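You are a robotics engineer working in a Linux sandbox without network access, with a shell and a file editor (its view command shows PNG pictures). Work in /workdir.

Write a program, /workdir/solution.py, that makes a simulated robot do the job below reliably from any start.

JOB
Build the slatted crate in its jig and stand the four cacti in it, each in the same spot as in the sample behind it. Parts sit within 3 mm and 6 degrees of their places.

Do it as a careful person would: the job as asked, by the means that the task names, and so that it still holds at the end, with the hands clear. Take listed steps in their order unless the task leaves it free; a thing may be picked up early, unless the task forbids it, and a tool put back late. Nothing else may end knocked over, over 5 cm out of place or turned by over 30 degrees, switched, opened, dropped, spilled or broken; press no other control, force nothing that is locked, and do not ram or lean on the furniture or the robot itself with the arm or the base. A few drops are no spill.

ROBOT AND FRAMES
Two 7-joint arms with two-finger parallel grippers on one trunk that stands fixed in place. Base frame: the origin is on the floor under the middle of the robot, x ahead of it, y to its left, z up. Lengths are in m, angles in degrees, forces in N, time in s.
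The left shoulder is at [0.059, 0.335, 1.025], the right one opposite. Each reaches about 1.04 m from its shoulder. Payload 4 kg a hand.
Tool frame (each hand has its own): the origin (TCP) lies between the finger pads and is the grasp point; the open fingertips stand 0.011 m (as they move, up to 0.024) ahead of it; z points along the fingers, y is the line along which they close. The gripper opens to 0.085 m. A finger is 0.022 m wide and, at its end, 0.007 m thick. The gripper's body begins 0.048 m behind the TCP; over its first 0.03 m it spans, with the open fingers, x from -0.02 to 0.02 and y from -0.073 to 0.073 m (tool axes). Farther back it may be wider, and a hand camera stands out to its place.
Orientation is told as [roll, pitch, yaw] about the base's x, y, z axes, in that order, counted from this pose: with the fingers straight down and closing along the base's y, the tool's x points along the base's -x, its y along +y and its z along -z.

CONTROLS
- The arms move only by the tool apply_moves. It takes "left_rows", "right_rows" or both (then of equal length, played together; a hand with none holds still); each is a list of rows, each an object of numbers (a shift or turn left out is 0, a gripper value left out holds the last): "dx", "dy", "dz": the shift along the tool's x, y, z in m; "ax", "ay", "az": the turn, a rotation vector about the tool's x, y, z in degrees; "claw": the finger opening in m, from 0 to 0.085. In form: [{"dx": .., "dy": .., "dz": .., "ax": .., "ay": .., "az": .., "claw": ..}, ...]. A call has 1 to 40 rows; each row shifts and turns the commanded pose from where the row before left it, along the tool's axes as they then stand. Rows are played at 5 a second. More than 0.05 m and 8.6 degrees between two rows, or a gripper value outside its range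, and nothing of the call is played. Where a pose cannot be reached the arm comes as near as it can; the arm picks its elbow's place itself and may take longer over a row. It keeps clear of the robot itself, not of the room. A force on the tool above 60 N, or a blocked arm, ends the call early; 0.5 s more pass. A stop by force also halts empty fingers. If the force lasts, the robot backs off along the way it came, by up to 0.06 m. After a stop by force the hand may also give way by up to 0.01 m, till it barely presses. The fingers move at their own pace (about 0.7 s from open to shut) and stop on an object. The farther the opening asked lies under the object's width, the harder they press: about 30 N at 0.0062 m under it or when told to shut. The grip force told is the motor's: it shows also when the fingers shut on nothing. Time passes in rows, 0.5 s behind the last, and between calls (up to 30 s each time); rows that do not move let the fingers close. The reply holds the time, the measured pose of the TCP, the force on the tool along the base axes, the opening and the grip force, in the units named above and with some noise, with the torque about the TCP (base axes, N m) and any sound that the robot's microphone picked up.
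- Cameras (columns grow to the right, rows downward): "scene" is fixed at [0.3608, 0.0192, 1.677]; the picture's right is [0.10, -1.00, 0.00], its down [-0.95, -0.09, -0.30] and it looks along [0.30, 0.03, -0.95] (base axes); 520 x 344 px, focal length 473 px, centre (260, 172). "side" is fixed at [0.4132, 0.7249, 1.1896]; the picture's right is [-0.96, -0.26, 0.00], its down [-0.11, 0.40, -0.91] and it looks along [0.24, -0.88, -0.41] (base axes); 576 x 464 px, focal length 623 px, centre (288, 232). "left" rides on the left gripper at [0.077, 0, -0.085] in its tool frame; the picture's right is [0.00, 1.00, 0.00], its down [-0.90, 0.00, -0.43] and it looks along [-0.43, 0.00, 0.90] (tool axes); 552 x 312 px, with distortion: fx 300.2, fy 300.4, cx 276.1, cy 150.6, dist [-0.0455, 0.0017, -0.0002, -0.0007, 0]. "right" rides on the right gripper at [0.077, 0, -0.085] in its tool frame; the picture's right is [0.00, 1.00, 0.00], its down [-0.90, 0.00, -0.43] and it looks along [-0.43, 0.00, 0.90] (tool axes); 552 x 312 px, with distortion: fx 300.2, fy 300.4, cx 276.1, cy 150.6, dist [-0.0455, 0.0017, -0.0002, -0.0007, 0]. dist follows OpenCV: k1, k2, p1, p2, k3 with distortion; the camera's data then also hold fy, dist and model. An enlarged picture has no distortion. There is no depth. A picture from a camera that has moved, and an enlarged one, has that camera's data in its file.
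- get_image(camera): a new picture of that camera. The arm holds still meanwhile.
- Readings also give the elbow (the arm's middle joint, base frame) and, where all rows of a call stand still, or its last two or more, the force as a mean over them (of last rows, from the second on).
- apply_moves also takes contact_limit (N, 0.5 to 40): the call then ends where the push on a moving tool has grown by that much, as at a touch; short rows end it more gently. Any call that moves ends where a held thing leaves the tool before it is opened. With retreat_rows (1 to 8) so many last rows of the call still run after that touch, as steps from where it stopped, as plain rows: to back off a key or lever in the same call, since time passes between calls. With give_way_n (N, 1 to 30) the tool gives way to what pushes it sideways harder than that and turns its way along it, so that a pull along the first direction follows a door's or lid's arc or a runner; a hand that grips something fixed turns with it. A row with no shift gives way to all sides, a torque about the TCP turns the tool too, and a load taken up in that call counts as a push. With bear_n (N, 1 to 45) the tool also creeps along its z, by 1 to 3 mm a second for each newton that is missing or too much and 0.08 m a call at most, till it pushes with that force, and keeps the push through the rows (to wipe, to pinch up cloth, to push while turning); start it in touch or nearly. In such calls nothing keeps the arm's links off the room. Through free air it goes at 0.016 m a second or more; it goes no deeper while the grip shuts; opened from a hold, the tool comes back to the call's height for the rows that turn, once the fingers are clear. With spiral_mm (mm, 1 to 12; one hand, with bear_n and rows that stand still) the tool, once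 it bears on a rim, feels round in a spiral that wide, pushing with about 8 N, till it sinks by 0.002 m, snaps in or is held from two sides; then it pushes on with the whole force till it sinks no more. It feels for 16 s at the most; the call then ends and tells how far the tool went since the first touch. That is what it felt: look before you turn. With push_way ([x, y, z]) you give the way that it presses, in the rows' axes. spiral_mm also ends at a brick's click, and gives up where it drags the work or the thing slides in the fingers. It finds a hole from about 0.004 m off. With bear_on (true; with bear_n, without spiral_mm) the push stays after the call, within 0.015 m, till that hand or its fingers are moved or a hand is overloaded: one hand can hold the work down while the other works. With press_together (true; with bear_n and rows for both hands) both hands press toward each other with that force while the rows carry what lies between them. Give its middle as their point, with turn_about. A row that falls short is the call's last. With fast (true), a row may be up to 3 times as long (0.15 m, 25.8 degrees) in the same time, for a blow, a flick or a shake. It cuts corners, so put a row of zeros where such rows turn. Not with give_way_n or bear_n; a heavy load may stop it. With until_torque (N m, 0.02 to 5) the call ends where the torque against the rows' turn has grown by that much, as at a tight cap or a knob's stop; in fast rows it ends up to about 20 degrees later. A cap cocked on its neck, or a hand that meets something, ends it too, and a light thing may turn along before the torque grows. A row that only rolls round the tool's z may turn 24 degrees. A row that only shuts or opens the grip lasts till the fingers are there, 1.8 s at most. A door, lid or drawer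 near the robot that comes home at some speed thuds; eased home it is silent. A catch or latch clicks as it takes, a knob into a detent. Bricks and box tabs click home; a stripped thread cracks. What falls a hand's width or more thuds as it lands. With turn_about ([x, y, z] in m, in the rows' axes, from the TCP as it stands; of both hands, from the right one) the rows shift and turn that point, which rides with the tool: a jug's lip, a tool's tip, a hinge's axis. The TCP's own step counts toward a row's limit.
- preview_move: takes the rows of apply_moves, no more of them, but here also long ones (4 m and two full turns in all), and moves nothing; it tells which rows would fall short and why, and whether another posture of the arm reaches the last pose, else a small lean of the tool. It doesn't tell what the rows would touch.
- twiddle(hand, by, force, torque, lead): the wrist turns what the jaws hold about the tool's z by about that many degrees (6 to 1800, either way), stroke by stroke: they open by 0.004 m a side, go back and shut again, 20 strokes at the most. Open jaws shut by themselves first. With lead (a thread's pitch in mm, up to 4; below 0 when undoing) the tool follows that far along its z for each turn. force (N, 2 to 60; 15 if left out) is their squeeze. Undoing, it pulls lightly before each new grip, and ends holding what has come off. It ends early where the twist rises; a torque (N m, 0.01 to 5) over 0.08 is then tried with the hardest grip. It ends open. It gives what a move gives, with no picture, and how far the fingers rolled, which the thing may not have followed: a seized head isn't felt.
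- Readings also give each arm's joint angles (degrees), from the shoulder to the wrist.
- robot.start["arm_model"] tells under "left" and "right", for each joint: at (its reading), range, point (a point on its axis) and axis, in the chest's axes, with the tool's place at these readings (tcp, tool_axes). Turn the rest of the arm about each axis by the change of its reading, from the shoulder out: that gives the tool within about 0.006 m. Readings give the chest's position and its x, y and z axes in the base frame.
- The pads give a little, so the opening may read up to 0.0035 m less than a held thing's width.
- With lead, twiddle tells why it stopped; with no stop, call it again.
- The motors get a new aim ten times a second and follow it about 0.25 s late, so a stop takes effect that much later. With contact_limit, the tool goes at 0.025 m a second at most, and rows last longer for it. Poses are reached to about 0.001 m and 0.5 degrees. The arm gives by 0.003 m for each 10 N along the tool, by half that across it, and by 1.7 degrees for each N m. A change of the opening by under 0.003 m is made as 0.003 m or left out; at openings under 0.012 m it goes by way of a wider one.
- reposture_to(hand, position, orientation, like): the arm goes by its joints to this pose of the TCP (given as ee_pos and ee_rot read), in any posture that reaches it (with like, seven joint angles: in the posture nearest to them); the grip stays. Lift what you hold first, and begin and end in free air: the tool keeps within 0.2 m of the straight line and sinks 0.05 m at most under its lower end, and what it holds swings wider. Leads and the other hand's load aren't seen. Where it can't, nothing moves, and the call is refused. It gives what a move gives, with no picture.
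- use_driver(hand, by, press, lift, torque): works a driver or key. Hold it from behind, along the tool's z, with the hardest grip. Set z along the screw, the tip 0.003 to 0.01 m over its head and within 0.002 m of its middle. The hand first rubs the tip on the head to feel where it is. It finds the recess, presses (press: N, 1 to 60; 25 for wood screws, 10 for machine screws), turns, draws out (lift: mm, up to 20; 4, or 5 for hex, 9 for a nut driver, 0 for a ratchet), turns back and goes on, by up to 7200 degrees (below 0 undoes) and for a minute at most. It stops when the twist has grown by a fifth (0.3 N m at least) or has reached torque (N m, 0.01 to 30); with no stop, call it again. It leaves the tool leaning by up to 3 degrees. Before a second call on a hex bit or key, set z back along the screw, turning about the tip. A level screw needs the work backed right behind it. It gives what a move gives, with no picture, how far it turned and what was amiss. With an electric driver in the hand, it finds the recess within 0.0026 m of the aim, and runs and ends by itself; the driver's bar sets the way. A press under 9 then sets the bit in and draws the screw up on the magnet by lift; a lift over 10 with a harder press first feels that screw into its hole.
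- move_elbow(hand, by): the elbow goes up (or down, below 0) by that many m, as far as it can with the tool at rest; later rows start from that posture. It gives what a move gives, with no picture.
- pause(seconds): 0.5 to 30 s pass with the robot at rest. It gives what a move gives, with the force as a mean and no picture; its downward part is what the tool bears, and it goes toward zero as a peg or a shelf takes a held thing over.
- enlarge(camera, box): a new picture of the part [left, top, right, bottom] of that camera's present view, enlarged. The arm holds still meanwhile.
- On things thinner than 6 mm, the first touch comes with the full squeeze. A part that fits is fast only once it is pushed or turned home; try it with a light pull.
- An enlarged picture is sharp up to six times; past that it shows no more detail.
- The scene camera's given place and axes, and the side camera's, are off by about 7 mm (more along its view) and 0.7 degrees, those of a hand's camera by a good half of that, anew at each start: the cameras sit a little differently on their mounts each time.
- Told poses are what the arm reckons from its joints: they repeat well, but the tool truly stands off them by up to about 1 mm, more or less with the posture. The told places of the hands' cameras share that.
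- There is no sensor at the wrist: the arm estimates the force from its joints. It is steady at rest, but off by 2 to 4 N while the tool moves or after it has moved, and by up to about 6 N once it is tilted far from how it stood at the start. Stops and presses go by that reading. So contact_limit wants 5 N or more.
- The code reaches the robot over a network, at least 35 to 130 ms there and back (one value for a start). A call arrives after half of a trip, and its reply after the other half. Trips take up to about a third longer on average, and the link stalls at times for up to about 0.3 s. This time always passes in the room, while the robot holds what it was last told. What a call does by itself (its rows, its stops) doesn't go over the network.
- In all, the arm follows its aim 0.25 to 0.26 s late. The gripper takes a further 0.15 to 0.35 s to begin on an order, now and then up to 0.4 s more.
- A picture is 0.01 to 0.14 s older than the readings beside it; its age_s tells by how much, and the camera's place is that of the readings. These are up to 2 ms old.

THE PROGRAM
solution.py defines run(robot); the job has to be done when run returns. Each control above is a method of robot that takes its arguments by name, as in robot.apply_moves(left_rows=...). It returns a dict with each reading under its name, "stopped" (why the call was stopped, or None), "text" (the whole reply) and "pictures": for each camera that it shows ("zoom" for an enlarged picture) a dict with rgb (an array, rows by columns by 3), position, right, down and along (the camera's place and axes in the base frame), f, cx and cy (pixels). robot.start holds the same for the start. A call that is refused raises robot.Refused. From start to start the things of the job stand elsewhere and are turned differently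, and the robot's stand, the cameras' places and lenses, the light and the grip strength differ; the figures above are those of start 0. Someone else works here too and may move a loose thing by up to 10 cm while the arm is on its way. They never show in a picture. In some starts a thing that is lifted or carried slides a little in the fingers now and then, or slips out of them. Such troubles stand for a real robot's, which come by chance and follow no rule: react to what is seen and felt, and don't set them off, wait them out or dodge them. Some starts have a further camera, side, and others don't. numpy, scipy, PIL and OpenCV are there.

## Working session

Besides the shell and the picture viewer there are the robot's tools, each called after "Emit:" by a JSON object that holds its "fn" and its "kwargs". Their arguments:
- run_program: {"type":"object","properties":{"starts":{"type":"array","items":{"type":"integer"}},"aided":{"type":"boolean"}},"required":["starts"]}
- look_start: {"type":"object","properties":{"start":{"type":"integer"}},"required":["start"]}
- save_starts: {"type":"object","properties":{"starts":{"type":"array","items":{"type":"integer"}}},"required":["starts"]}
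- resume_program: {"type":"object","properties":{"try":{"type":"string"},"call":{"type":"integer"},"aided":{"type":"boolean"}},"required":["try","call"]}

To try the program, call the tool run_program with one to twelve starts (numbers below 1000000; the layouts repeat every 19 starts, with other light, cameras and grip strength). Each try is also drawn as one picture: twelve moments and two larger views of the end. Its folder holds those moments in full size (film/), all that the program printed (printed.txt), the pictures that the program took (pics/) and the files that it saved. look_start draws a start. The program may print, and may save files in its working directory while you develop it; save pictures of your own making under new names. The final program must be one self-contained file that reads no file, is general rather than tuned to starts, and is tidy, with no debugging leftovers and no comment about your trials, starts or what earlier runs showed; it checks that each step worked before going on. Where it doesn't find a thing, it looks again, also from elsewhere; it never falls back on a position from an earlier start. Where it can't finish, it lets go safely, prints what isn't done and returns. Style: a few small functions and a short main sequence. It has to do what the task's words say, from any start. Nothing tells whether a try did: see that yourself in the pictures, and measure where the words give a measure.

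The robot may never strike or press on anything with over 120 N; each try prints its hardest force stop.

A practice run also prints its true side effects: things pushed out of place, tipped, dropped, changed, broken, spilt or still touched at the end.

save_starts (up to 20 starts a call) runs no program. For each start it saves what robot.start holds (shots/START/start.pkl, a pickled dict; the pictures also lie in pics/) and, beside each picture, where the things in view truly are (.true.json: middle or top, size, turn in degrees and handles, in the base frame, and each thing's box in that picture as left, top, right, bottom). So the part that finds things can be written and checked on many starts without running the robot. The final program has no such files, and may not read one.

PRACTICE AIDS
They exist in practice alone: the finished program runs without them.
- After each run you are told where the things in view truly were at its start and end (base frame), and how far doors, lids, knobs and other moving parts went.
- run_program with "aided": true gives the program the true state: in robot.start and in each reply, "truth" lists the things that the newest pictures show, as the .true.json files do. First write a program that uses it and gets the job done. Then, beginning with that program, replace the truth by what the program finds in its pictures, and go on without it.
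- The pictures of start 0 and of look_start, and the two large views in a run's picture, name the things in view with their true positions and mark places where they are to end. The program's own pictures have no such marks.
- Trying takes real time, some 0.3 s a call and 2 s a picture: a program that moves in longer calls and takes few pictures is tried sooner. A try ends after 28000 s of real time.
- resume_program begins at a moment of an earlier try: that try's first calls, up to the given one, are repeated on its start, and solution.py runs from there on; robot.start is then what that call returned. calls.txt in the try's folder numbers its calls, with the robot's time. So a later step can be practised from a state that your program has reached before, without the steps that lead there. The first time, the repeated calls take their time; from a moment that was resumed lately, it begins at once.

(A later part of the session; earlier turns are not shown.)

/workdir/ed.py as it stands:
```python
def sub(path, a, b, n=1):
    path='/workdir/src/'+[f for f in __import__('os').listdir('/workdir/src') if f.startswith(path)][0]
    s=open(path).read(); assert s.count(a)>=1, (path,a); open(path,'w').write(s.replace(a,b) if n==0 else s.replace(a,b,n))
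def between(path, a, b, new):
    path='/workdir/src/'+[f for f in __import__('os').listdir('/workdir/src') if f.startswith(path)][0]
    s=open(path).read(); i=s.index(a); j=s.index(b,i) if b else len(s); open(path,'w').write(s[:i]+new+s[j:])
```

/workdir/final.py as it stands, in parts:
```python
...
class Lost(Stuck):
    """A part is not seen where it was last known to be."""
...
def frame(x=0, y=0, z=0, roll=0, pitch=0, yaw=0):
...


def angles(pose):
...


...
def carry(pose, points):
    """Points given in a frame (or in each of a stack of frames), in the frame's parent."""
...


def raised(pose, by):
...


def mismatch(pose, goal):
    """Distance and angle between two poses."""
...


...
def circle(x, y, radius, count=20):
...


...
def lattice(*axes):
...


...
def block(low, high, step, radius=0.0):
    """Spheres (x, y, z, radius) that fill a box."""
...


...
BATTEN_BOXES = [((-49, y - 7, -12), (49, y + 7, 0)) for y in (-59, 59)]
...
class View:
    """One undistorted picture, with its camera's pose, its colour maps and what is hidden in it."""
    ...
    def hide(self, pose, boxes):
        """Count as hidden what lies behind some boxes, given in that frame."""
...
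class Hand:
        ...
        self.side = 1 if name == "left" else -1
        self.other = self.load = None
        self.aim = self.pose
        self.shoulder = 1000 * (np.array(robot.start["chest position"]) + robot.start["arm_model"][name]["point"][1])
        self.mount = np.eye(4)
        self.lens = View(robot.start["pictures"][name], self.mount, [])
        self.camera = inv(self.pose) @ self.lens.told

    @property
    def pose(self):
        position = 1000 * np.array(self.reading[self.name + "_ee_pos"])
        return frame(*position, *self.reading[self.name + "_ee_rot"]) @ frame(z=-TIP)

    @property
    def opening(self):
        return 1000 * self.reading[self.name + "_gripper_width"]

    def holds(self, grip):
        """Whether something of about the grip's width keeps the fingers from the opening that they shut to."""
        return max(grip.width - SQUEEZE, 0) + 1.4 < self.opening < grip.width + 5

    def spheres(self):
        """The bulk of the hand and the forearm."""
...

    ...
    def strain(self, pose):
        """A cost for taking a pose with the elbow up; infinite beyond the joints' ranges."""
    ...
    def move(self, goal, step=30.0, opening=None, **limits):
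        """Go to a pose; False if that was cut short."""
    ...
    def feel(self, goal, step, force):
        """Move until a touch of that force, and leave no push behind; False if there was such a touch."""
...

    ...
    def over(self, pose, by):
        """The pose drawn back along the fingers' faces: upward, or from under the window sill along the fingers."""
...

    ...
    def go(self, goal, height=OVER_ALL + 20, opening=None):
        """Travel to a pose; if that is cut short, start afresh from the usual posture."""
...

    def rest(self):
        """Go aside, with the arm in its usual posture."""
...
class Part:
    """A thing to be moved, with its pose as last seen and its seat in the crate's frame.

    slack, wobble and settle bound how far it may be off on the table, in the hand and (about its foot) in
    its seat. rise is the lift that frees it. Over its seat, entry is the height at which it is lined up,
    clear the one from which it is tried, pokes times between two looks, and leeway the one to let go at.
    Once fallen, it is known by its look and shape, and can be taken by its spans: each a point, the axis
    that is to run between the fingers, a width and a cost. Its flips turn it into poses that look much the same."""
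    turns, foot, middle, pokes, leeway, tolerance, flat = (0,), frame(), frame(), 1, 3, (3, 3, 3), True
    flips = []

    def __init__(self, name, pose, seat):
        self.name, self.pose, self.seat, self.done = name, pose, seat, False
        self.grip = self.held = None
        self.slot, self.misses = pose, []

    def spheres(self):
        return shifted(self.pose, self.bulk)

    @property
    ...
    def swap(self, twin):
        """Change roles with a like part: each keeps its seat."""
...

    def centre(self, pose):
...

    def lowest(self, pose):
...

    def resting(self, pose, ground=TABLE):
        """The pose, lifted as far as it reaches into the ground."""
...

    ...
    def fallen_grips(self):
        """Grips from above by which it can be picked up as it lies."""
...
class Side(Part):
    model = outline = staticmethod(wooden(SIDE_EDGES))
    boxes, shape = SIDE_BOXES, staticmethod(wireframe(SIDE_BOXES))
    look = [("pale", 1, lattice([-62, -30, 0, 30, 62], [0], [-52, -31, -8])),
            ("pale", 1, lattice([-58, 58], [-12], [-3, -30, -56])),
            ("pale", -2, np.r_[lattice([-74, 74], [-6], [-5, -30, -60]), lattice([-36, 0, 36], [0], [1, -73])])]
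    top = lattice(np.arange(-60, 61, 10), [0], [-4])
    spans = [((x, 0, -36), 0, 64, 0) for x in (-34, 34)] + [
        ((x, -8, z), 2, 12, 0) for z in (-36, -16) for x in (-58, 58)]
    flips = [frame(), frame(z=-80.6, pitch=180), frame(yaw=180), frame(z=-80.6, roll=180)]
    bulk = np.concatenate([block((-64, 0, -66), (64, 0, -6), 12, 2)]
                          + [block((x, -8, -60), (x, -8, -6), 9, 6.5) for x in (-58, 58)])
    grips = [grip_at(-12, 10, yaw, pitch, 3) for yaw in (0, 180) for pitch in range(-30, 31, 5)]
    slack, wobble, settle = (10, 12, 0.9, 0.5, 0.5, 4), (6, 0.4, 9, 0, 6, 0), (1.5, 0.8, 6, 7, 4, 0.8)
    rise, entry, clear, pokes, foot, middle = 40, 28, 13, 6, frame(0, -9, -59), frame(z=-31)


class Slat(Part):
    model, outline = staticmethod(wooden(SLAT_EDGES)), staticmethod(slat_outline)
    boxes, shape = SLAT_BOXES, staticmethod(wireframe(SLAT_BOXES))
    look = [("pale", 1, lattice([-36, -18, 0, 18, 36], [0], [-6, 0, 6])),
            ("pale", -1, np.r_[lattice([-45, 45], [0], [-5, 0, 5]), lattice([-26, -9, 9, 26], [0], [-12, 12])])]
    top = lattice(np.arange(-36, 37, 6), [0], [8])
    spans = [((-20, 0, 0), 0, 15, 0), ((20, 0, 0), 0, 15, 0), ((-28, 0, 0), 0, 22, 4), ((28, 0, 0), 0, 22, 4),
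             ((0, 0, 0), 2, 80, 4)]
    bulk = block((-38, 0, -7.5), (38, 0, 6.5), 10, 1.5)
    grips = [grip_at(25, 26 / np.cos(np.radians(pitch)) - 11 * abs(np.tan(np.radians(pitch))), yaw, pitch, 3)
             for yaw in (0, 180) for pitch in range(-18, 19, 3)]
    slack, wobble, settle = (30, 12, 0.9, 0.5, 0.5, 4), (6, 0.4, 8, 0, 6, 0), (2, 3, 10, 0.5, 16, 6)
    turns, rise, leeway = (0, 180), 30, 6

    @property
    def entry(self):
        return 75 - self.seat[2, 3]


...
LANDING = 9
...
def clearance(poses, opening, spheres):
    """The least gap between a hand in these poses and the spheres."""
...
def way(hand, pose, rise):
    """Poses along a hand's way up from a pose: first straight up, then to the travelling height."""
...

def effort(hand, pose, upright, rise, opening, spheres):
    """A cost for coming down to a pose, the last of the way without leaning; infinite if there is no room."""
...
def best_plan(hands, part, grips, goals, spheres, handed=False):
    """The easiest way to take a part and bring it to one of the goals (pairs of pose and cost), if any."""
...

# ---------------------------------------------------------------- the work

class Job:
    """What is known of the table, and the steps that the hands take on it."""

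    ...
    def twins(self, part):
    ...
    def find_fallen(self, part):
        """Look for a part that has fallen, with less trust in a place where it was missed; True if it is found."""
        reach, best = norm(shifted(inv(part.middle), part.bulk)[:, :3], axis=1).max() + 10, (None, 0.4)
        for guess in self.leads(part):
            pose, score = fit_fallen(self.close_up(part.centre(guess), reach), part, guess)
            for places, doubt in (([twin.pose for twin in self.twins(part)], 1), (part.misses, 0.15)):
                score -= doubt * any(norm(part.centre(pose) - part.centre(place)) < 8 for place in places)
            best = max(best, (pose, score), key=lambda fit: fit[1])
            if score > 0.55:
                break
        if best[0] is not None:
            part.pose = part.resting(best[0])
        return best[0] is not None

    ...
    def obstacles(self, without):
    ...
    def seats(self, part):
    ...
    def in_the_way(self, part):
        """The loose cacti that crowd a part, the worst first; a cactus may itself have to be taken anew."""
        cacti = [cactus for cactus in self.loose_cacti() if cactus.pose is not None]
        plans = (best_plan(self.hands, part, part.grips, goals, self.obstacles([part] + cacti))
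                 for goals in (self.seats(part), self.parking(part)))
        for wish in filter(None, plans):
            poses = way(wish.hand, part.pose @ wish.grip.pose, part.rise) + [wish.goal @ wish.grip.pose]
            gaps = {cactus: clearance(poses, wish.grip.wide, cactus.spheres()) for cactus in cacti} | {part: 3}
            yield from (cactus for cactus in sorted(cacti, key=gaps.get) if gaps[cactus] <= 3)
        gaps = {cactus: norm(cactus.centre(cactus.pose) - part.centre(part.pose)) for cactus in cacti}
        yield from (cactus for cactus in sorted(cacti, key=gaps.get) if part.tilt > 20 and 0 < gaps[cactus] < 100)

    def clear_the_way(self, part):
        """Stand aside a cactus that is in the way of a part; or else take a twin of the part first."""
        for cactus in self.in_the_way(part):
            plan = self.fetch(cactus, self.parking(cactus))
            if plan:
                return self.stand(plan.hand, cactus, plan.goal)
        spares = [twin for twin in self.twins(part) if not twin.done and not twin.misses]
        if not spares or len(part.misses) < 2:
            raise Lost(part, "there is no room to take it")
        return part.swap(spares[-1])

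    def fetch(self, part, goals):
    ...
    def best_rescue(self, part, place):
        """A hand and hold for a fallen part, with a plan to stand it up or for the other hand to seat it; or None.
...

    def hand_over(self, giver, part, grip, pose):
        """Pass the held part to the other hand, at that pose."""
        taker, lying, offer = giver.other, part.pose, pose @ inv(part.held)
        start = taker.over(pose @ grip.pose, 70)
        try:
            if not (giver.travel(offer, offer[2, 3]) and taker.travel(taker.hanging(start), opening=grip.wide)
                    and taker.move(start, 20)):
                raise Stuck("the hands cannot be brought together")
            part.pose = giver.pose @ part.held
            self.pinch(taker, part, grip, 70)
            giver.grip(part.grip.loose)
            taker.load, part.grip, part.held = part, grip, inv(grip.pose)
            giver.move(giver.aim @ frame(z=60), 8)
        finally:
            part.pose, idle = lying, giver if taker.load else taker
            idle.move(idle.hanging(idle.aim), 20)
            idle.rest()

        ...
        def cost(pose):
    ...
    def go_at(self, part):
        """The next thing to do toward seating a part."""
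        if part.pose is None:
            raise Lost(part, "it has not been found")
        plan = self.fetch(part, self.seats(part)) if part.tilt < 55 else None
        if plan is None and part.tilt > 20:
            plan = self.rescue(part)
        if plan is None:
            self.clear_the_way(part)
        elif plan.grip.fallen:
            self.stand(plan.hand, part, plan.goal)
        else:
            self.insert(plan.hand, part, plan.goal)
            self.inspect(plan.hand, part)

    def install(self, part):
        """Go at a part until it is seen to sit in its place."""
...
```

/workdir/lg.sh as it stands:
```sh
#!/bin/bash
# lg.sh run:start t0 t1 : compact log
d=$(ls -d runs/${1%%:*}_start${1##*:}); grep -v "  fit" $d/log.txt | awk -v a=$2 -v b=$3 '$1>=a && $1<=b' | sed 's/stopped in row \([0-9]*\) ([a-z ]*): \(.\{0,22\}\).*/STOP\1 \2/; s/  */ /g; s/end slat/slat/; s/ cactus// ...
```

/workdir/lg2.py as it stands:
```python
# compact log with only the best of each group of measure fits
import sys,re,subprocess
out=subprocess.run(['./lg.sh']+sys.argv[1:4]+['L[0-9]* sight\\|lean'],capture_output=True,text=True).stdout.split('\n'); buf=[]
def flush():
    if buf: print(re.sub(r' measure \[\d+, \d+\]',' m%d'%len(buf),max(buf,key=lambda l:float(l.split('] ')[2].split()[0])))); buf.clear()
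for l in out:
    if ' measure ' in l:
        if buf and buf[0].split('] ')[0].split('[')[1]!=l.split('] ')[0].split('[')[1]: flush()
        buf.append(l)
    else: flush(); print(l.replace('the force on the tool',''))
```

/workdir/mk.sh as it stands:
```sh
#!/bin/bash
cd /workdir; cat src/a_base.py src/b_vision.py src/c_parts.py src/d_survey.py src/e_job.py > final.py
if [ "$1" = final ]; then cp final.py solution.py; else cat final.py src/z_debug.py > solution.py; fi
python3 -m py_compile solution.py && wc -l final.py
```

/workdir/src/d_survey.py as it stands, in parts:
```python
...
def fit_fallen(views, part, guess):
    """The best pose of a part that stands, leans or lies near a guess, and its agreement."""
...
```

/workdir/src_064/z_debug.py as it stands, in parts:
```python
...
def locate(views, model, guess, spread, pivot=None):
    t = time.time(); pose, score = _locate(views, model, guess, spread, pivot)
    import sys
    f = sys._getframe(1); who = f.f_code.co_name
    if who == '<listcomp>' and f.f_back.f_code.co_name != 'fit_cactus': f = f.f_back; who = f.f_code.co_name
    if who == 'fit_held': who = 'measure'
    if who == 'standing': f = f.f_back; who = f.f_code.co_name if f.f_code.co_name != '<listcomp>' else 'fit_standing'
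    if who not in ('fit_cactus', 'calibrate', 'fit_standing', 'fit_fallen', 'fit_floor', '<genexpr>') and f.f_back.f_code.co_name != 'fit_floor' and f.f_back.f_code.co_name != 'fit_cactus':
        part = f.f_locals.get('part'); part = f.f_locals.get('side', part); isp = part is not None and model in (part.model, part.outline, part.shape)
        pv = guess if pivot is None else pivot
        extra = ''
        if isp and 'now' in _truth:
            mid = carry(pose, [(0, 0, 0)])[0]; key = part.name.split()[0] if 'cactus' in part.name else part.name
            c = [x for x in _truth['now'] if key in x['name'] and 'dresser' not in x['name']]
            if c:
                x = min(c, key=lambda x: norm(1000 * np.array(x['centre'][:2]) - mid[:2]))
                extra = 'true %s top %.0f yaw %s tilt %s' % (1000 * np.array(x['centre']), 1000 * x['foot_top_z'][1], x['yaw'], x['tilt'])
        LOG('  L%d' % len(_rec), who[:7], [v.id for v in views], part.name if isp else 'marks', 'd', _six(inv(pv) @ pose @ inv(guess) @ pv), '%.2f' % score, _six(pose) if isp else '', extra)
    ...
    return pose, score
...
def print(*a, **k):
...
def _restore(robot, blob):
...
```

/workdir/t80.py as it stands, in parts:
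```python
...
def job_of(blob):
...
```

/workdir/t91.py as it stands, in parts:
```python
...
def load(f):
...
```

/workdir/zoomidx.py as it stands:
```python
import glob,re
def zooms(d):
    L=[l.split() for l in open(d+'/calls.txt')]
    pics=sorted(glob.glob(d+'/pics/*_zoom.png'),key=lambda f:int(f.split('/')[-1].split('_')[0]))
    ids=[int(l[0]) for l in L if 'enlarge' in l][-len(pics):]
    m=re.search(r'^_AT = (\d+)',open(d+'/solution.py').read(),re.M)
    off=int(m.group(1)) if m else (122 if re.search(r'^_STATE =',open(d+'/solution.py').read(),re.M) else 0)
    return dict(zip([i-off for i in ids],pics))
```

```bash
cd /workdir && python3 - <<'E'
from ed import *
sub('c','''    that is to run between the fingers, a width and a cost. Its flips turn it into poses that look much the same."""
    turns, foot, middle, pokes, leeway, tolerance, flat = (0,), frame(), frame(), 1, 3, (3, 3, 3), True
    flips = []
''','''    that is to run between the fingers, a width and a cost. Its flips turn it into poses that look much the
    same, and a fit that agrees better than sure ends the search for it."""
    turns, foot, middle, pokes, leeway, tolerance, flat = (0,), frame(), frame(), 1, 3, (3, 3, 3), True
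    flips, sure = [], 0.55
''')
sub('c','''    flips = [frame(), frame(z=-80.6, pitch=180), frame(yaw=180), frame(z=-80.6, roll=180)]
''','''    flips, sure = [frame(), frame(z=-80.6, pitch=180), frame(yaw=180), frame(z=-80.6, roll=180)], 0.68
''')
sub('c','''    @property
    def clear(self):''','''    @property
    def astray(self):
        """Whether it has toppled or, if it is a wooden part, stands outside its rack."""
        return self.tilt > 20 or self.flat and mismatch(self.pose, self.slot)[0] > 10

    @property
    def clear(self):''')
sub('e','            if score > 0.55:\n                break','            if score > part.sure:\n                break')
sub('e','if part.tilt > 20 and 0 < gaps[cactus] < 100)','if part.astray and 0 < gaps[cactus] < 100)')
sub('e','if plan is None and part.tilt > 20:','if plan is None and part.astray:')
sub('e','''        """Stand aside a cactus that is in the way of a part; or else take a twin of the part first."""''','''        """Stand aside a cactus that is in the way of a part; or else take first a twin that stands close to it."""''')
sub('e','''        spares = [twin for twin in self.twins(part) if not twin.done and not twin.misses]
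        if not spares or len(part.misses) < 2:
            raise Lost(part, "there is no room to take it")
        return part.swap(spares[-1])
''','''        gaps = {twin: norm(twin.centre(twin.pose) - part.centre(part.pose))
                for twin in self.twins(part) if not twin.done and not twin.misses}
        if min(gaps.values(), default=np.inf) > 110 or len(part.misses) < 2:
            raise Lost(part, "there is no room to take it")
        return part.swap(min(gaps, key=gaps.get))
''')
E
./mk.sh; cat > t101.py <<'E'
from t80 import *
import json
from zoomidx import zooms
r=Run('065:227'); D=pickle.load(open(r.d+'/rec.pkl','rb')); job=job_of(D['states'][0])
for p in job.parts[:7]: p.done=True; p.pose=job.crate@p.seat
Z=zooms('runs/064_start227'); print({k:v[-12:-9] for k,v in Z.items() if 600<k<720})
def view(n,k):
    J=json.load(open('runs/064_start227/pics/%d_zoom.json'%n)); J['rgb']=np.array(Image.open('runs/064_start227/pics/%d_zoom.png'%n).convert('RGB')); h=job.hands[k]
    o=View(J,h.mount,[]); o=View(J,h.mount,[(o.told@inv(h.camera),6)]); o.hide(job.crate,BATTEN_BOXES)
    for p in job.parts[:7]: o.hide(p.pose,p.boxes)
    o.id=n; return o
pickle.dump([(cv2.imencode('.jpg',v.rgb.astype('u1'),[1,97])[1].tobytes(),dict(told=v.told,pose=v.pose,f=v.f,centre=v.centre,hands=[(v.told@inv(job.hands[k].camera),6)])) for k,v in enumerate([view(721,0),view(723,1)])],open('/tmp/before.pkl','wb'))
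part=job.parts[7]; views=[view(752,0),view(754,1),view(761,0)]
pose,score=fit_fallen(views,part,frame(684,84,747,20,0,3)); part.pose=part.resting(pose); print(six(part.pose),score,part.astray)
print(best_plan(job.hands,part,part.grips,job.seats(part),job.obstacles([part])))
for n in (1,4,8):
    part.misses=[pose]*n; x=job.best_rescue(part,carry(job.crate,[(-60,-130,180)])[0])
    print(x and (x[0].name,x[1].width,six(part.pose@x[1].pose),six(x[2].goal)))
sp=job.obstacles([part]); fx=np.concatenate(job.fixtures); rows=[]
for hand,hold in itertools.product(job.hands,part.fallen_grips()):
    pose=raised(part.pose@hold.pose,LANDING)
    rows.append((hand.name,hold.width,six(pose),clearance([pose],hold.wide,part.spheres()),hand.strain(pose),clearance(way(hand,pose,30),hold.wide,sp),clearance(way(hand,pose,30),hold.wide,fx)))
for x in sorted([x for x in rows if x[4]<np.inf],key=lambda x:-min(x[3]+2,x[5],x[6]))[:8]: print(x[0],x[1],x[2],np.array(x[3:]))
E
time python3 t101.py; sed -n 625,660p runs/064_start227/calls.txt | tr '\n' ';'
```

```text
1670 final.py
{603: '654', 605: '656', 614: '665', 616: '667', 623: '675', 636: '688', 638: '690', 641: '693', 643: '695', 648: '700', 650: '703', 657: '710', 659: '712', 668: '721', 670: '723', 678: '731', 680: '733', 688: '742', 690: '744', 698: '752', 700: '754', 707: '761', 715: '769', 717: '771', 719: '773'}
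[686.7  85.5 744.7  -0.   -0.2  -0.2] 0.9622167688191859 True
None
('left', 80, array([686.7,  88.9, 727.7,   0. ,  12. ,  89.8]), array([740.4, 230.8, 744.5,  -0. ,  -0. ,  -0. ]))
('left', 80, array([686.7,  88.9, 727.7,  -0. , -12. , -90.2]), array([740.4, 230.8, 744.5,  -0. ,  -0. ,  -0. ]))
('left', 80, array([686.7,  85.5, 728.8,   0. ,  24. ,  89.8]), array([740.4, 230.8, 744.5,  -0. ,  -0. ,  -0. ]))
left 80 [686.7  85.5 737.8   0.  -24.  -90.2] [3.1  0.   4.8  7.06]
left 80 [686.7  85.5 737.8   0.   24.   89.8] [3.1  0.   4.8  7.06]
left 80 [686.7  88.9 736.7  -0.  -12.  -90.2] [2.98 0.   4.77 4.92]
left 80 [686.7  88.9 736.7   0.   12.   89.8] [2.98 0.   4.77 4.92]
left 80 [686.6  78.5 737.8   0.  -24.  -90.2] [ 2.98  0.   -0.68  4.21]
left 80 [686.6  78.5 737.8   0.   24.   89.8] [ 2.98  0.   -0.68  4.21]
left 80 [686.7  81.9 736.7  -0.  -12.  -90.2] [ 2.98  0.   -1.65  3.13]
left 80 [686.7  81.9 736.7   0.   12.   89.8] [ 2.98  0.   -1.65  3.13]
625 922.2 s apply_moves;626 923.6 s apply_moves;627 925.3 s apply_moves;628 926.8 s apply_moves;629 929.0 s apply_moves;630 931.7 s apply_moves;631 933.3 s apply_moves;632 934.3 s apply_moves;633 942.6 s apply_moves;634 943.5 s apply_moves;635 944.6 s pause;636 944.6 s enlarge;637 945.7 s pause;638 945.8 s enlarge;639 947.0 s apply_moves;640 948.1 s pause;641 948.2 s enlarge;642 949.3 s pause;643 949.3 s enlarge;644 950.6 s apply_moves;645 952.4 s apply_moves;646 953.9 s apply_moves;647 955.0 s pause;648 955.0 s enlarge;649 956.3 s pause;650 956.4 s enlarge;651 958.9 s apply_moves;652 961.0 s apply_moves;653 962.0 s apply_moves;654 963.3 s apply_moves;655 964.9 s apply_moves;656 965.9 s pause;657 966.0 s enlarge;658 967.0 s pause;659 967.1 s enlarge;660 969.2 s apply_moves;
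real	0m6.228s
user	0m6.272s
sys	0m0.136s
```

```bash
cd /workdir && cat > tests/r227.py <<'E'

def _run(robot):
    first = robot.start
    job = _restore(robot, _STATE)
    for h in job.hands:
        h.reading = first; h.aim = h.pose
    for p in job.parts[:7]: p.done = True; p.pose = job.crate @ p.seat
    part = job.parts[7]; part.pose = frame(686.7, 85.5, 744.7); part.misses = [part.slot]
    job.install(part)
    for h in job.hands: h.rest()
E
./mkt.sh tests/r227.py 065:227 0
```

```text
ok
```

Emit:
{"fn": "resume_program", "kwargs": {"try": "064_start227", "call": 659, "aided": true}}

```text
start 227: the program ran to its end; ended at 1122 s after 84 calls; force stops 0; side effects: none; picture: runs/066_start227/film.png
truly, at the start (base frame, m): slatted crate side middle [0.727, -0.185, 0.769], turned -90.0 degrees; slatted crate side middle [0.775, -0.185, 0.769], turned -90.0 degrees; eared end slat middle [0.626, 0.231, 0.744], turned -90.0 degrees; eared end slat middle [0.626, 0.195, 0.744], turned -90.0 degrees; eared end slat middle [0.626, 0.159, 0.744], turned -90.0 degrees; eared end slat middle [0.74, 0.231, 0.744], turned -90.0 degrees; eared end slat middle [0.74, 0.195, 0.744], turned -90.0 degrees; eared end slat middle [0.74, 0.159, 0.744], turned -90.0 degrees; big potted barrel cactus middle [0.592, -0.002, 0.76], turned 48.0 degrees; big potted cluster cactus middle [0.536, 0.066, 0.77], turned -166.0 degrees; big potted saguaro cactus middle [0.564, -0.233, 0.777], turned 81.0 degrees; big potted column cactus middle [0.679, -0.159, 0.772], turned 120.0 degrees; dresser shelf middle [0.601, 0.385, 0.748], turned -90.0 degrees; dresser cornice middle [0.537, 0.4, 0.739], turned -90.0 degrees; dresser shelf middle [0.659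, 0.385, 0.748], turned -90.0 degrees; plate rack middle [0.74, 0.385, 0.787], turned -90.0 degrees
truly, at the end (base frame, m): slatted crate side middle [0.634, 0.01, 0.773], turned 90.0 degrees; slatted crate side middle [0.723, 0.01, 0.773], turned -90.0 degrees; eared end slat middle [0.679, -0.049, 0.796], turned -90.0 degrees; eared end slat middle [0.678, -0.049, 0.777], turned -90.0 degrees; eared end slat middle [0.679, -0.049, 0.758], turned -90.0 degrees; eared end slat middle [0.68, 0.067, 0.777], turned -90.0 degrees; eared end slat middle [0.68, 0.067, 0.796], turned -90.0 degrees; eared end slat middle [0.679, 0.067, 0.758], turned -90.0 degrees; big potted barrel cactus middle [0.592, -0.002, 0.76], turned 48.0 degrees; big potted cluster cactus middle [0.536, 0.066, 0.77], turned -166.0 degrees; big potted saguaro cactus middle [0.564, -0.233, 0.777], turned 81.0 degrees; big potted column cactus middle [0.679, -0.159, 0.772], turned 120.0 degrees; dresser cornice middle [0.537, 0.4, 0.739], turned -90.0 degrees; dresser shelf middle [0.601, 0.385, 0.748], turned -90.0 degrees; dresser shelf middle [0.659, 0.385, 0.748], turned -90.0 degrees; plate rack middle [0.74, 0.385, 0.787], turned -90.0 degrees
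```

```bash
cd /workdir; python3 -c "
from zoomidx import zooms
Z=zooms('runs/064_start230'); print({k:v[-12:-9] for k,v in Z.items() if 175<k<215})"; sed -n 188,200p runs/064_start230/calls.txt | tr '\n' ';'; cat > tests/r230.py <<'E'
class _Enough(Exception): pass
_search = Job.search
def _search2(s, part):
    if _t[0] > LIMIT: raise _Enough()
    return _search(s, part)
Job.search = _search2
def _run(robot):
    first = robot.start
    job = _restore(robot, _STATE)
    for h in job.hands:
        h.reading = first; h.aim = h.pose
    g = Job.glance
    def once(s): Job.glance = g; return s.first_views[:2]
    Job.glance = once
    try: job.install(job.parts[0])
    except _Enough: pass
LIMIT = 1000
E
./mkt.sh tests/r230.py 065:230 196
```

```text
{179: '208', 191: '222', 199: '231', 201: '233', 209: '241', 211: '243'}
188 278.5 s apply_moves;189 280.3 s apply_moves;190 281.4 s pause;191 281.5 s enlarge;192 283.3 s apply_moves;193 287.1 s apply_moves;194 288.1 s apply_moves;195 289.1 s apply_moves;196 292.1 s apply_moves;197 293.1 s apply_moves;198 294.1 s pause;199 294.2 s enlarge;200 295.4 s pause;ok
```

Emit:
{"fn": "resume_program", "kwargs": {"try": "064_start230", "call": 191, "aided": true}}

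```text
start 230: the program ran to its end; ended at 603 s after 141 calls; force stops 0; side effects: none; picture: runs/067_start230/film.png
truly, at the start (base frame, m): slatted crate side middle [0.726, -0.185, 0.769], turned -90.0 degrees; slatted crate side middle [0.774, -0.185, 0.769], turned -90.0 degrees; eared end slat middle [0.626, 0.231, 0.744], turned -90.0 degrees; eared end slat middle [0.626, 0.195, 0.744], turned -90.0 degrees; eared end slat middle [0.626, 0.159, 0.744], turned -90.0 degrees; eared end slat middle [0.74, 0.231, 0.744], turned -90.0 degrees; eared end slat middle [0.74, 0.195, 0.744], turned -90.0 degrees; eared end slat middle [0.74, 0.159, 0.744], turned -90.0 degrees; big potted barrel cactus middle [0.522, -0.072, 0.76], turned -165.0 degrees; big potted cluster cactus middle [0.744, 0.125, 0.77], turned -147.0 degrees; big potted saguaro cactus middle [0.869, -0.12, 0.777], turned -65.0 degrees; big potted column cactus middle [0.623, -0.227, 0.772], turned 62.0 degrees; crate floor middle [0.678, 0.01, 0.742], turned -90.0 degrees; dresser cornice middle [0.537, 0.4, 0.739], turned -90.0 degrees; dresser shelf middle [0.601, 0.385, 0.748], turned -90.0 degrees; dresser shelf middle [0.659, 0.385, 0.748], turned -90.0 degrees
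truly, at the end (base frame, m): slatted crate side middle [0.635, 0.01, 0.773], turned 90.0 degrees; slatted crate side middle [0.774, -0.185, 0.769], turned -90.0 degrees; eared end slat middle [0.626, 0.231, 0.744], turned -90.0 degrees; eared end slat middle [0.626, 0.195, 0.744], turned -90.0 degrees; eared end slat middle [0.626, 0.159, 0.744], turned -90.0 degrees; eared end slat middle [0.74, 0.231, 0.744], turned -90.0 degrees; eared end slat middle [0.74, 0.195, 0.744], turned -90.0 degrees; eared end slat middle [0.74, 0.159, 0.744], turned -90.0 degrees; big potted barrel cactus middle [0.522, -0.072, 0.76], turned -165.0 degrees; big potted cluster cactus middle [0.744, 0.125, 0.77], turned -147.0 degrees; big potted saguaro cactus middle [0.869, -0.12, 0.777], turned -65.0 degrees; big potted column cactus middle [0.623, -0.227, 0.772], turned 62.0 degrees; crate floor middle [0.679, 0.01, 0.742], turned -90.0 degrees; finished sample crate middle [0.87, 0.014, 0.792], turned -66.0 degrees; dresser shelf middle [0.659, 0.385, 0.748], turned -90.0 degrees; dresser shelf middle [0.601, 0.385, 0.748], turned -90.0 degrees
side: it is not where it was seen
```

```bash
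cd /workdir; python3 lg2.py 067:230 230 1500 | cut -c1-230 | grep -v "marks" | head -70
```

```text
 282 state 196 side
 282 plan side 1.3 right [0 5.1 -89.9] [0 5. -270.1] 3 [628.3 9.3 806.9] 0.0s
 284 L0 look_ov [199] side d [-2.2 2.4 0.1 0 0 -0.4] 0.13 [735.9 -184.7 803.2 0 0.1 -90.3] true [774. -185. 769.] top 803 yaw -90.0 tilt 0
 284 PRINT side: it is not where it was seen
 307 leads X0 [('crate side', [0.684, 0.0, 0.756], 90)]
 334 L1 fit_lyi [227, 229, 236] side d [0 0 -0.9 2.5 -1.3 -0.9] 0.47 [780.1 -174. 785.7 11.8 -23.2 -105.1] true [774. -185. 769.] top 803 yaw -90.0 tilt 0
 334 L2 fit_lyi [227] side d [2. 3.4 0 0 0 -0.8] 0.48 [782.3 -170.6 785.7 11.8 -23.2 -105.9] true [774. -185. 769.] top 803 yaw -90.0 tilt 0
 334 L3 fit_lyi [229] side d [-0.1 -0.1 0 0 0 0.2] 0.43 [779.9 -174.1 785.7 11.8 -23.2 -105. ] true [774. -185. 769.] top 803 yaw -90.0 tilt 0
 334 L4 fit_lyi [236] side d [0.5 -1.3 0 0 0 0.3] 0.56 [780.5 -175.4 785.7 11.8 -23.2 -104.9] true [774. -185. 769.] top 803 yaw -90.0 tilt 0
 334 L5 fit_lyi [227, 229, 236] side d [3. -0.1 -0.5 4.9 -1.6 -0.2] 0.82 [781.6 -185.6 803.2 0.1 0.2 -90.1] true [774. -185. 769.] top 803 yaw -90.0 tilt 0
 334 L6 fit_lyi [227] side d [0.1 0 0 0 0 -0.1] 0.81 [781.7 -185.6 803.2 0.1 0.2 -90.1] true [774. -185. 769.] top 803 yaw -90.0 tilt 0
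 334 L7 fit_lyi [229] side d [-1.6 -0.8 0 0 0 -0.1] 0.78 [780. -186.4 803.2 0.1 0.2 -90.1] true [774. -185. 769.] top 803 yaw -90.0 tilt 0
 334 L8 fit_lyi [236] side d [0 -0.6 0 0 0 0.1] 0.96 [781.6 -186.2 803.2 0.1 0.2 -90. ] true [774. -185. 769.] top 803 yaw -90.0 tilt 0
 334 L9 fit_lyi [227, 229, 236] side d [-3.7 -0.6 0.7 5.2 -0.1 -0.5] 0.82 [781.6 -185.6 803.1 0.1 0.1 -90.1] true [774. -185. 769.] top 803 yaw -90.0 tilt 0
 334 L10 fit_lyi [227] side d [0.1 0 0 0 0 -0.1] 0.81 [781.7 -185.6 803.1 0.1 0.1 -90.1] true [774. -185. 769.] top 803 yaw -90.0 tilt 0
 334 L11 fit_lyi [229] side d [-1.6 -0.8 0 0 0 -0.1] 0.78 [780. -186.3 803.1 0.1 0.1 -90.1] true [774. -185. 769.] top 803 yaw -90.0 tilt 0
 334 L12 fit_lyi [236] side d [0 -0.6 0 0 0 0 ] 0.96 [781.6 -186.1 803.1 0.1 0.1 -90. ] true [774. -185. 769.] top 803 yaw -90.0 tilt 0
 334 L13 fit_lyi [227, 229, 236] side d [1. -1. 1. 2.7 0.2 -1.6] 0.40 [806.5 -178.4 768.4 107.5 -23. 107.2] true [774. -185. 769.] top 803 yaw -90.0 tilt 0
 334 L14 fit_lyi [227] side d [1.3 0.6 0 0 0 0.8] 0.43 [807.6 -177.4 768.4 107.5 -23. 108. ] true [774. -185. 769.] top 803 yaw -90.0 tilt 0
 334 L15 fit_lyi [229] side d [-0.3 0.1 0 0 0 0.8] 0.46 [806.1 -177.9 768.4 107.5 -23. 108. ] true [774. -185. 769.] top 803 yaw -90.0 tilt 0
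 334 L16 fit_lyi [236] side d [1. 2.4 0 0 0 -1.4] 0.33 [807.8 -176.7 768.4 107.5 -23. 105.8] true [774. -185. 769.] top 803 yaw -90.0 tilt 0
 334 L17 fit_lyi [227, 229, 236] side d [0.1 1.4 -0.4 -0.5 3.4 -0.2] 0.39 [809.6 -176.3 764.8 -100.1 22.3 -72.7] true [774. -185. 769.] top 803 yaw -90.0 tilt 0
 334 L18 fit_lyi [227] side d [1.4 -0.2 0 0 0 -1. ] 0.45 [811.2 -177.1 764.8 -100.1 22.3 -73.7] true [774. -185. 769.] top 803 yaw -90.0 tilt 0
 334 L19 fit_lyi [229] side d [-0.3 2.7 0 0 0 -0.4] 0.51 [809.3 -173.9 764.8 -100.1 22.3 -73.1] true [774. -185. 769.] top 803 yaw -90.0 tilt 0
 334 L20 fit_lyi [236] side d [-2.9 -1.6 0 0 0 -0.3] 0.31 [806.7 -178.1 764.8 -100.1 22.3 -73. ] true [774. -185. 769.] top 803 yaw -90.0 tilt 0
 334 L21 fit_lyi [227, 229, 236] side d [2.4 0 0 -4.8 -0.3 2.9] 0.54 [788.5 -181.4 795. 6.5 8.6 82.8] true [774. -185. 769.] top 803 yaw -90.0 tilt 0
 334 L22 fit_lyi [227] side d [0.9 -0.9 0 0 0 1.6] 0.55 [789.3 -182.1 795. 6.5 8.6 84.4] true [774. -185. 769.] top 803 yaw -90.0 tilt 0
 334 L23 fit_lyi [229] side d [-0.4 -0.1 0 0 0 -0.3] 0.58 [788.2 -181.4 795. 6.5 8.6 82.6] true [774. -185. 769.] top 803 yaw -90.0 tilt 0
 334 L24 fit_lyi [236] side d [-0.1 1.2 0 0 0 1. ] 0.53 [788.4 -180.1 795. 6.5 8.6 83.8] true [774. -185. 769.] top 803 yaw -90.0 tilt 0
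 334 L25 fit_lyi [227, 229, 236] side d [-0.3 1.7 0 5.3 -0.3 -3.1] 0.38 [759.8 -194.7 762.3 -84.3 -32.4 114.9] true [774. -185. 769.] top 803 yaw -90.0 tilt 0
 334 L26 fit_lyi [227] side d [1.9 1.5 0 0 0 -1.1] 0.43 [761.4 -192.6 762.3 -84.3 -32.4 113.8] true [774. -185. 769.] top 803 yaw -90.0 tilt 0
 334 L27 fit_lyi [229] side d [0 -0.6 0 0 0 -0.3] 0.55 [759.7 -195.1 762.3 -84.3 -32.4 114.6] true [774. -185. 769.] top 803 yaw -90.0 tilt 0
 334 L28 fit_lyi [236] side d [-0.1 0.9 0 0 0 -0.1] 0.23 [759.6 -193.8 762.3 -84.3 -32.4 114.8] true [774. -185. 769.] top 803 yaw -90.0 tilt 0
 334 L29 fit_lyi [227, 229, 236] side d [1. 0.9 2.1 5.8 -0.1 -2.9] 0.44 [752.5 -201.5 776. -73.5 -22.3 108. ] true [774. -185. 769.] top 803 yaw -90.0 tilt 0
 334 L30 fit_lyi [227] side d [2.3 2.3 0 0 0 -2. ] 0.53 [754.4 -198.3 776. -73.5 -22.3 106. ] true [774. -185. 769.] top 803 yaw -90.0 tilt 0
 334 L31 fit_lyi [229] side d [-0.2 -1.8 0 0 0 0.6] 0.57 [752.5 -203.6 776. -73.5 -22.3 108.6] true [774. -185. 769.] top 803 yaw -90.0 tilt 0
 334 L32 fit_lyi [236] side d [-0.3 0.2 0 0 0 -0.1] 0.29 [752.3 -201.3 776. -73.5 -22.3 107.9] true [774. -185. 769.] top 803 yaw -90.0 tilt 0
 334 fallen fallen X1 side [783. -186.9 758.7] mid [781.9 -185.9 771.7] tilt 0 true [774. -185. 769.] tilt 0 0.97
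 372 L33 fit_lyi [244, 246, 253] side d [0.7 0.3 0.1 -5.6 2.1 1.7] 0.44 [642.3 9.9 824.5 18.4 21.7 81.6] true [684. 0 756.] top 764 yaw 122.0 tilt 90
 372 L34 fit_lyi [244] side d [0.8 -0.1 0 0 0 0.6] 0.41 [643. 9.9 824.5 18.4 21.7 82.2] true [684. 0 756.] top 764 yaw 122.0 tilt 90
 372 L35 fit_lyi [246] side d [-0.3 0.2 0 0 0 0.2] 0.49 [642. 10.1 824.5 18.4 21.7 81.9] true [684. 0 756.] top 764 yaw 122.0 tilt 90
 372 L36 fit_lyi [253] side d [0 0 0 0 0 -0.2] 0.45 [642.3 9.8 824.5 18.4 21.7 81.4] true [684. 0 756.] top 764 yaw 122.0 tilt 90
 372 L37 fit_lyi [244, 246, 253] side d [2.4 -0.5 1.1 -1.7 -1.8 0.8] 0.38 [683.3 6.6 778. 72.7 31.1 77.7] true [684. 0 756.] top 764 yaw 122.0 tilt 90
 372 L38 fit_lyi [244] side d [0.8 -1. 0 0 0 0.2] 0.39 [684.1 5.7 778. 72.7 31.1 77.9] true [684. 0 756.] top 764 yaw 122.0 tilt 90
 372 L39 fit_lyi [246] side d [-0.1 -0.1 0 0 0 0 ] 0.44 [683.2 6.5 778. 72.7 31.1 77.7] true [684. 0 756.] top 764 yaw 122.0 tilt 90
 372 L40 fit_lyi [253] side d [-0.7 0.8 0 0 0 -1.6] 0.35 [682.5 6.6 778. 72.7 31.1 76.1] true [684. 0 756.] top 764 yaw 122.0 tilt 90
 372 L41 fit_lyi [244, 246, 253] side d [-1.9 0 -1.9 5.8 -0.1 3.3] 0.40 [677.8 27.6 751.9 108.6 -11.5 94.2] true [684. 0 756.] top 764 yaw 122.0 tilt 90
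 372 L42 fit_lyi [244] side d [1.2 -0.9 0 0 0 0.4] 0.45 [678.9 26.9 751.9 108.5 -11.5 94.6] true [684. 0 756.] top 764 yaw 122.0 tilt 90
 372 L43 fit_lyi [246] side d [0.3 -0.1 0 0 0 -0.1] 0.38 [678.1 27.6 751.9 108.6 -11.5 94.2] true [684. 0 756.] top 764 yaw 122.0 tilt 90
 372 L44 fit_lyi [253] side d [-2.6 0.5 0 0 0 -1.6] 0.39 [675.3 27.3 751.9 108.6 -11.5 92.6] true [684. 0 756.] top 764 yaw 122.0 tilt 90
 372 L45 fit_lyi [244, 246, 253] side d [-1.5 -1.7 -0.9 0.2 3.8 -1.7] 0.28 [674.2 -4.6 784.7 -63.4 -30.5 -110. ] true [684. 0 756.] top 764 yaw 122.0 tilt 90
 372 L46 fit_lyi [244] side d [-0.1 -1. 0 0 0 -0.4] 0.25 [674. -5.8 784.7 -63.4 -30.5 -110.4] true [684. 0 756.] top 764 yaw 122.0 tilt 90
 372 L47 fit_lyi [246] side d [-0.7 -0.1 0 0 0 1.8] 0.29 [673.5 -3.8 784.7 -63.4 -30.5 -108.2] true [684. 0 756.] top 764 yaw 122.0 tilt 90
 372 L48 fit_lyi [253] side d [-0.7 0.5 0 0 0 -0.3] 0.33 [673.4 -4.3 784.7 -63.4 -30.5 -110.3] true [684. 0 756.] top 764 yaw 122.0 tilt 90
 372 L49 fit_lyi [244, 246, 253] side d [-0.3 0.4 -1.8 -3.1 1.3 0.6] 0.28 [682.5 -5.6 776.7 67. 2.7 99.6] true [684. 0 756.] top 764 yaw 122.0 tilt 90
 372 L50 fit_lyi [244] side d [0.5 0.4 0 0 0 0.1] 0.25 [683. -5.1 776.7 67. 2.7 99.7] true [684. 0 756.] top 764 yaw 122.0 tilt 90
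 372 L51 fit_lyi [246] side d [-0.9 -0.6 0 0 0 1.3] 0.28 [681.5 -5.6 776.7 67. 2.7 100.8] true [684. 0 756.] top 764 yaw 122.0 tilt 90
 372 L52 fit_lyi [253] side d [-1. -0.1 0 0 0 -0.1] 0.32 [681.5 -5.7 776.7 67. 2.7 99.5] true [684. 0 756.] top 764 yaw 122.0 tilt 90
 372 L53 fit_lyi [244, 246, 253] side d [3.1 -1.2 -2.9 -1. -1.5 -0.9] 0.41 [679.3 16.7 822.3 54.3 18.1 118.8] true [684. 0 756.] top 764 yaw 122.0 tilt 90
 372 L54 fit_lyi [244] side d [-1.9 -1.3 0 0 0 0 ] 0.50 [677.5 15.4 822.3 54.3 18.1 118.7] true [684. 0 756.] top 764 yaw 122.0 tilt 90
 372 L55 fit_lyi [246] side d [-2.3 0.6 0 0 0 -0.5] 0.29 [677.2 17.1 822.3 54.3 18.1 118.3] true [684. 0 756.] top 764 yaw 122.0 tilt 90
 372 L56 fit_lyi [253] side d [0 0.3 0 0 0 0.2] 0.59 [679.3 17.1 822.3 54.3 18.2 119. ] true [684. 0 756.] top 764 yaw 122.0 tilt 90
 372 L57 fit_lyi [244, 246, 253] side d [2.2 1.1 2.1 0.9 -0.3 0 ] 0.31 [683.4 -9.1 774.1 82.1 8.2 86.8] true [684. 0 756.] top 764 yaw 122.0 tilt 90
 372 L58 fit_lyi [244] side d [0.9 -1.7 0 0 0 0 ] 0.30 [684.3 -10.8 774.1 82.1 8.2 86.8] true [684. 0 756.] top 764 yaw 122.0 tilt 90
 372 L59 fit_lyi [246] side d [0 0.1 0 0 0 0 ] 0.41 [683.4 -9. 774.1 82.1 8.2 86.8] true [684. 0 756.] top 764 yaw 122.0 tilt 90
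 372 L60 fit_lyi [253] side d [2.2 1. 0 0 0 2.1] 0.27 [685.6 -6.9 774.1 82.1 8.2 88.9] true [684. 0 756.] top 764 yaw 122.0 tilt 90
 372 L61 fit_lyi [244, 246, 253] side d [-0.9 -0.2 0.2 1.1 -1.4 -0.3] 0.32 [674.7 28.2 763.4 91.7 -8.7 99.8] true [684. 0 756.] top 764 yaw 122.0 tilt 90
 372 L62 fit_lyi [244] side d [-2.7 -2.1 0 0 0 -1.2] 0.38 [672.1 25.4 763.4 91.7 -8.7 98.6] true [684. 0 756.] top 764 yaw 122.0 tilt 90
 372 L63 fit_lyi [246] side d [0.1 -2. 0 0 0 0.4] 0.31 [674.8 26.3 763.4 91.7 -8.7 100.2] true [684. 0 756.] top 764 yaw 122.0 tilt 90
 372 L64 fit_lyi [253] side d [0.1 0.2 0 0 0 -0.1] 0.32 [674.8 28.3 763.4 91.7 -8.7 99.7] true [684. 0 756.] top 764 yaw 122.0 tilt 90
```

```bash
cd /workdir && python3 - <<'E'
from ed import *
sub('e','''

# ---------------------------------------------------------------- the work
''','''

def way_out(part, spheres, crate):
    """The shift by which a lying part best gets clear of what stands higher than its underside, if any does."""
    body, walls = part.spheres()[:, :2], spheres[spheres[:, 2] + spheres[:, 3] > part.lowest(part.pose) + 3, :2]

    def crowding(shift):
        gaps = [norm(body[:, None] + share * np.array(shift) - walls, axis=2).min(axis=1) for share in (0.3, 0.6, 1)]
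        return np.exp(-np.array(gaps) / 12).mean()

    shifts = [shift for shift in circle(0, 0, 32, 16)
              if (np.abs(carry(inv(crate) @ frame(*shift), [part.centre(part.pose)])[0, :2]) < [155, 250]).all()]
    best = min(shifts, key=crowding, default=(0, 0))
    return frame(*best) if crowding(best) < 0.85 * crowding((0, 0)) else None


def best_touch(hands, part, shift, spheres):
    """The hand and the pose for its shut fingertips to bear on a lying part and draw it along, if there are any."""
    best = (np.inf, None, None)
    for (x, z), hand, yaw, roll in itertools.product(part.pads, hands, range(0, 360, 45), (0, -20, 20, -38, 38)):
        pad = frame(*carry(part.pose, [(x, 0, z)])[0], roll=roll, yaw=angles(part.pose)[2] + yaw)
        pose, cost = raised(pad @ frame(y=6 * np.sign(roll)), 1.5), abs(roll) / 10 + abs(x) / 5
        for end in (pose, shift @ pose):
            cost += effort(hand, raised(end, 4), 10, 30, 0, spheres) if cost < best[0] else 0
        best = (cost, hand, pose) if cost < best[0] else best
    return best[1:]


# ---------------------------------------------------------------- the work
''')
sub('e','''    def hand_over(self, giver, part, grip, pose):''','''    def drag(self, part):
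        """Draw a wooden part that lies in a tight place into the open, where it has to be looked for anew."""
        spheres = self.obstacles([part])
        shift = way_out(part, np.concatenate([spheres] + self.fixtures), self.crate)
        hand, pose = best_touch(self.hands, part, shift, spheres) if shift is not None else (None, None)
        if hand:
            hand.other.rest()
            hand.go(hand.over(pose, 30), opening=0)
            if not hand.feel(raised(pose, -8), 2, 6) and hand.pose[2, 3] - pose[2, 3] < LANDING:
                hand.move(shift @ hand.aim, 3, bear_n=7)
            hand.move(hand.over(hand.aim, 40), 8)
            raise Lost(part, "it had to be drawn clear")

    def hand_over(self, giver, part, grip, pose):''')
sub('e','''        if plan is None and part.astray:
''','''        if plan is None and part.astray:
            if part.flat and abs(part.pose[2, 1]) > 0.7 and len(part.misses) in range(3, 20, 3):
                self.drag(part)
''')
sub('c','''    that is to run between the fingers, a width and a cost. Its flips turn it into poses that look much the
    same, and a fit that agrees better than sure ends the search for it."""''','''    that is to run between the fingers, a width and a cost. Its flips turn it into poses that look much the
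    same, and a fit that agrees better than sure ends the search for it. It can be dragged by its pads (x, z)."""''')
sub('c','''    flips, sure = [frame(), frame(z=-80.6''','''    pads = lattice([0, -30, 30], [-31, -12, -50])
    flips, sure = [frame(), frame(z=-80.6''')
sub('c','''    bulk = block((-38, 0, -7.5), (38, 0, 6.5), 10, 1.5)
''','''    pads = lattice([0, -20, 20], [0, -4, 4])
    bulk = block((-38, 0, -7.5), (38, 0, 6.5), 10, 1.5)
''')
sub('z',"'fit_fallen', 'fit_floor', '<genexpr>')","'fit_fallen', 'fit_lying', 'fit_floor', '<genexpr>')")
E
./mk.sh; awk 'length>120' final.py; cat > t102.py <<'E'
from t80 import *
r=Run('065:227'); D=pickle.load(open(r.d+'/rec.pkl','rb'))
def case(n,pose):
    job=job_of(D['states'][0])
    for p in job.parts[:n]: p.done=True; p.pose=job.crate@p.seat
    job.parts[-4].pose=frame(540,-170,730)
    part=job.parts[n]; part.pose=pose@inv(part.middle); part.misses=[pose]*2; t=time.time()
    sp=job.obstacles([part]); x=job.best_rescue(part,carry(job.crate,[(-60,-130,180)])[0]); t1=time.time()
    s=way_out(part,np.concatenate([sp]+job.fixtures),job.crate)
    h,p=best_touch(job.hands,part,s,sp) if s is not None else (None,None)
    print(part.name,six(pose),'rescue',x and x[1].width,'shift',None if s is None else s[:2,3],h and (h.name,six(p)),'%.1f %.1f'%(t1-t,time.time()-t1),end=' ')
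    if h:
        part.pose=part.resting(s@part.pose); x=job.best_rescue(part,carry(job.crate,[(-60,-130,180)])[0]); print('then',x and x[1].width,end='')
    print(flush=True)
case(7,frame(682,87,737.5,90,0,0))
case(7,frame(682,84,743,55,0,0))
case(7,frame(680,-66,737.5,90,0,5))
case(7,frame(617,10,737.5,90,0,90))
case(7,frame(740,10,737.5,90,0,90))
case(5,frame(690,20,746.5,90,0,20))
case(7,frame(700,-10,746.5,90,0,80))
case(1,frame(589,-13,747,90,0,84))
case(1,frame(775,0,746,90,0,84))
case(1,frame(680,10,762,90,0,84))
E
time python3 t102.py
```

```text
1713 final.py
end slat [682.   87.  737.5  90.    0.    0. ] rescue 80 shift [ 0. 32.] ('left', array([682. ,  85.4, 741.1,  20. ,   0. , 180. ])) 4.4 0.4 then 80
end slat [682.  84. 743.  55.   0.   0.] rescue 80 shift [ 0. 32.] ('left', array([682. ,  82.5, 745.9,  38. ,   0. , 180. ])) 5.8 0.6 then 80
end slat [680.  -66.  737.5  90.    0.    5. ] rescue None shift [ -0. -32.] None 2.2 0.7 
end slat [617.   10.  737.5  90.    0.   90. ] rescue 80 shift [-32.   0.] None 4.3 0.8 
end slat [740.   10.  737.5  90.    0.   90. ] rescue None shift [32.  0.] None 1.8 0.5 
end slat [690.   20.  746.5  90.    0.   20. ] rescue None shift [-12.25 -29.56] ('left', array([688.6,  23.8, 748. ,   0. ,   0. ,  20. ])) 2.4 0.5 then None
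end slat [700.  -10.  746.5  90.    0.   80. ] rescue None shift [-22.63  22.63] ('left', array([699.5,  10.4, 748. ,   0. ,   0. , 170. ])) 2.7 0.7 then None
side [589. -13. 747.  90.   0.  84.] rescue None shift [-29.56 -12.25] ('left', array([589. , -13. , 748.5,   0. ,   0. , 174. ])) 0.6 0.3 then 64
side [775.   0. 746.  90.   0.  84.] rescue 64 shift [32.  0.] ('right', array([760.5,   5.5, 749.6, -20. ,   0. , 129. ])) 1.0 0.5 then None
side [680.  10. 762.  90.   0.  84.] rescue None shift [32.  0.] ('left', array([704.5,   7.4, 765.6, -20. ,   0. ,  84. ])) 0.5 0.3 then 64
real	1m4.355s
user	0m58.988s
sys	0m5.502s
```

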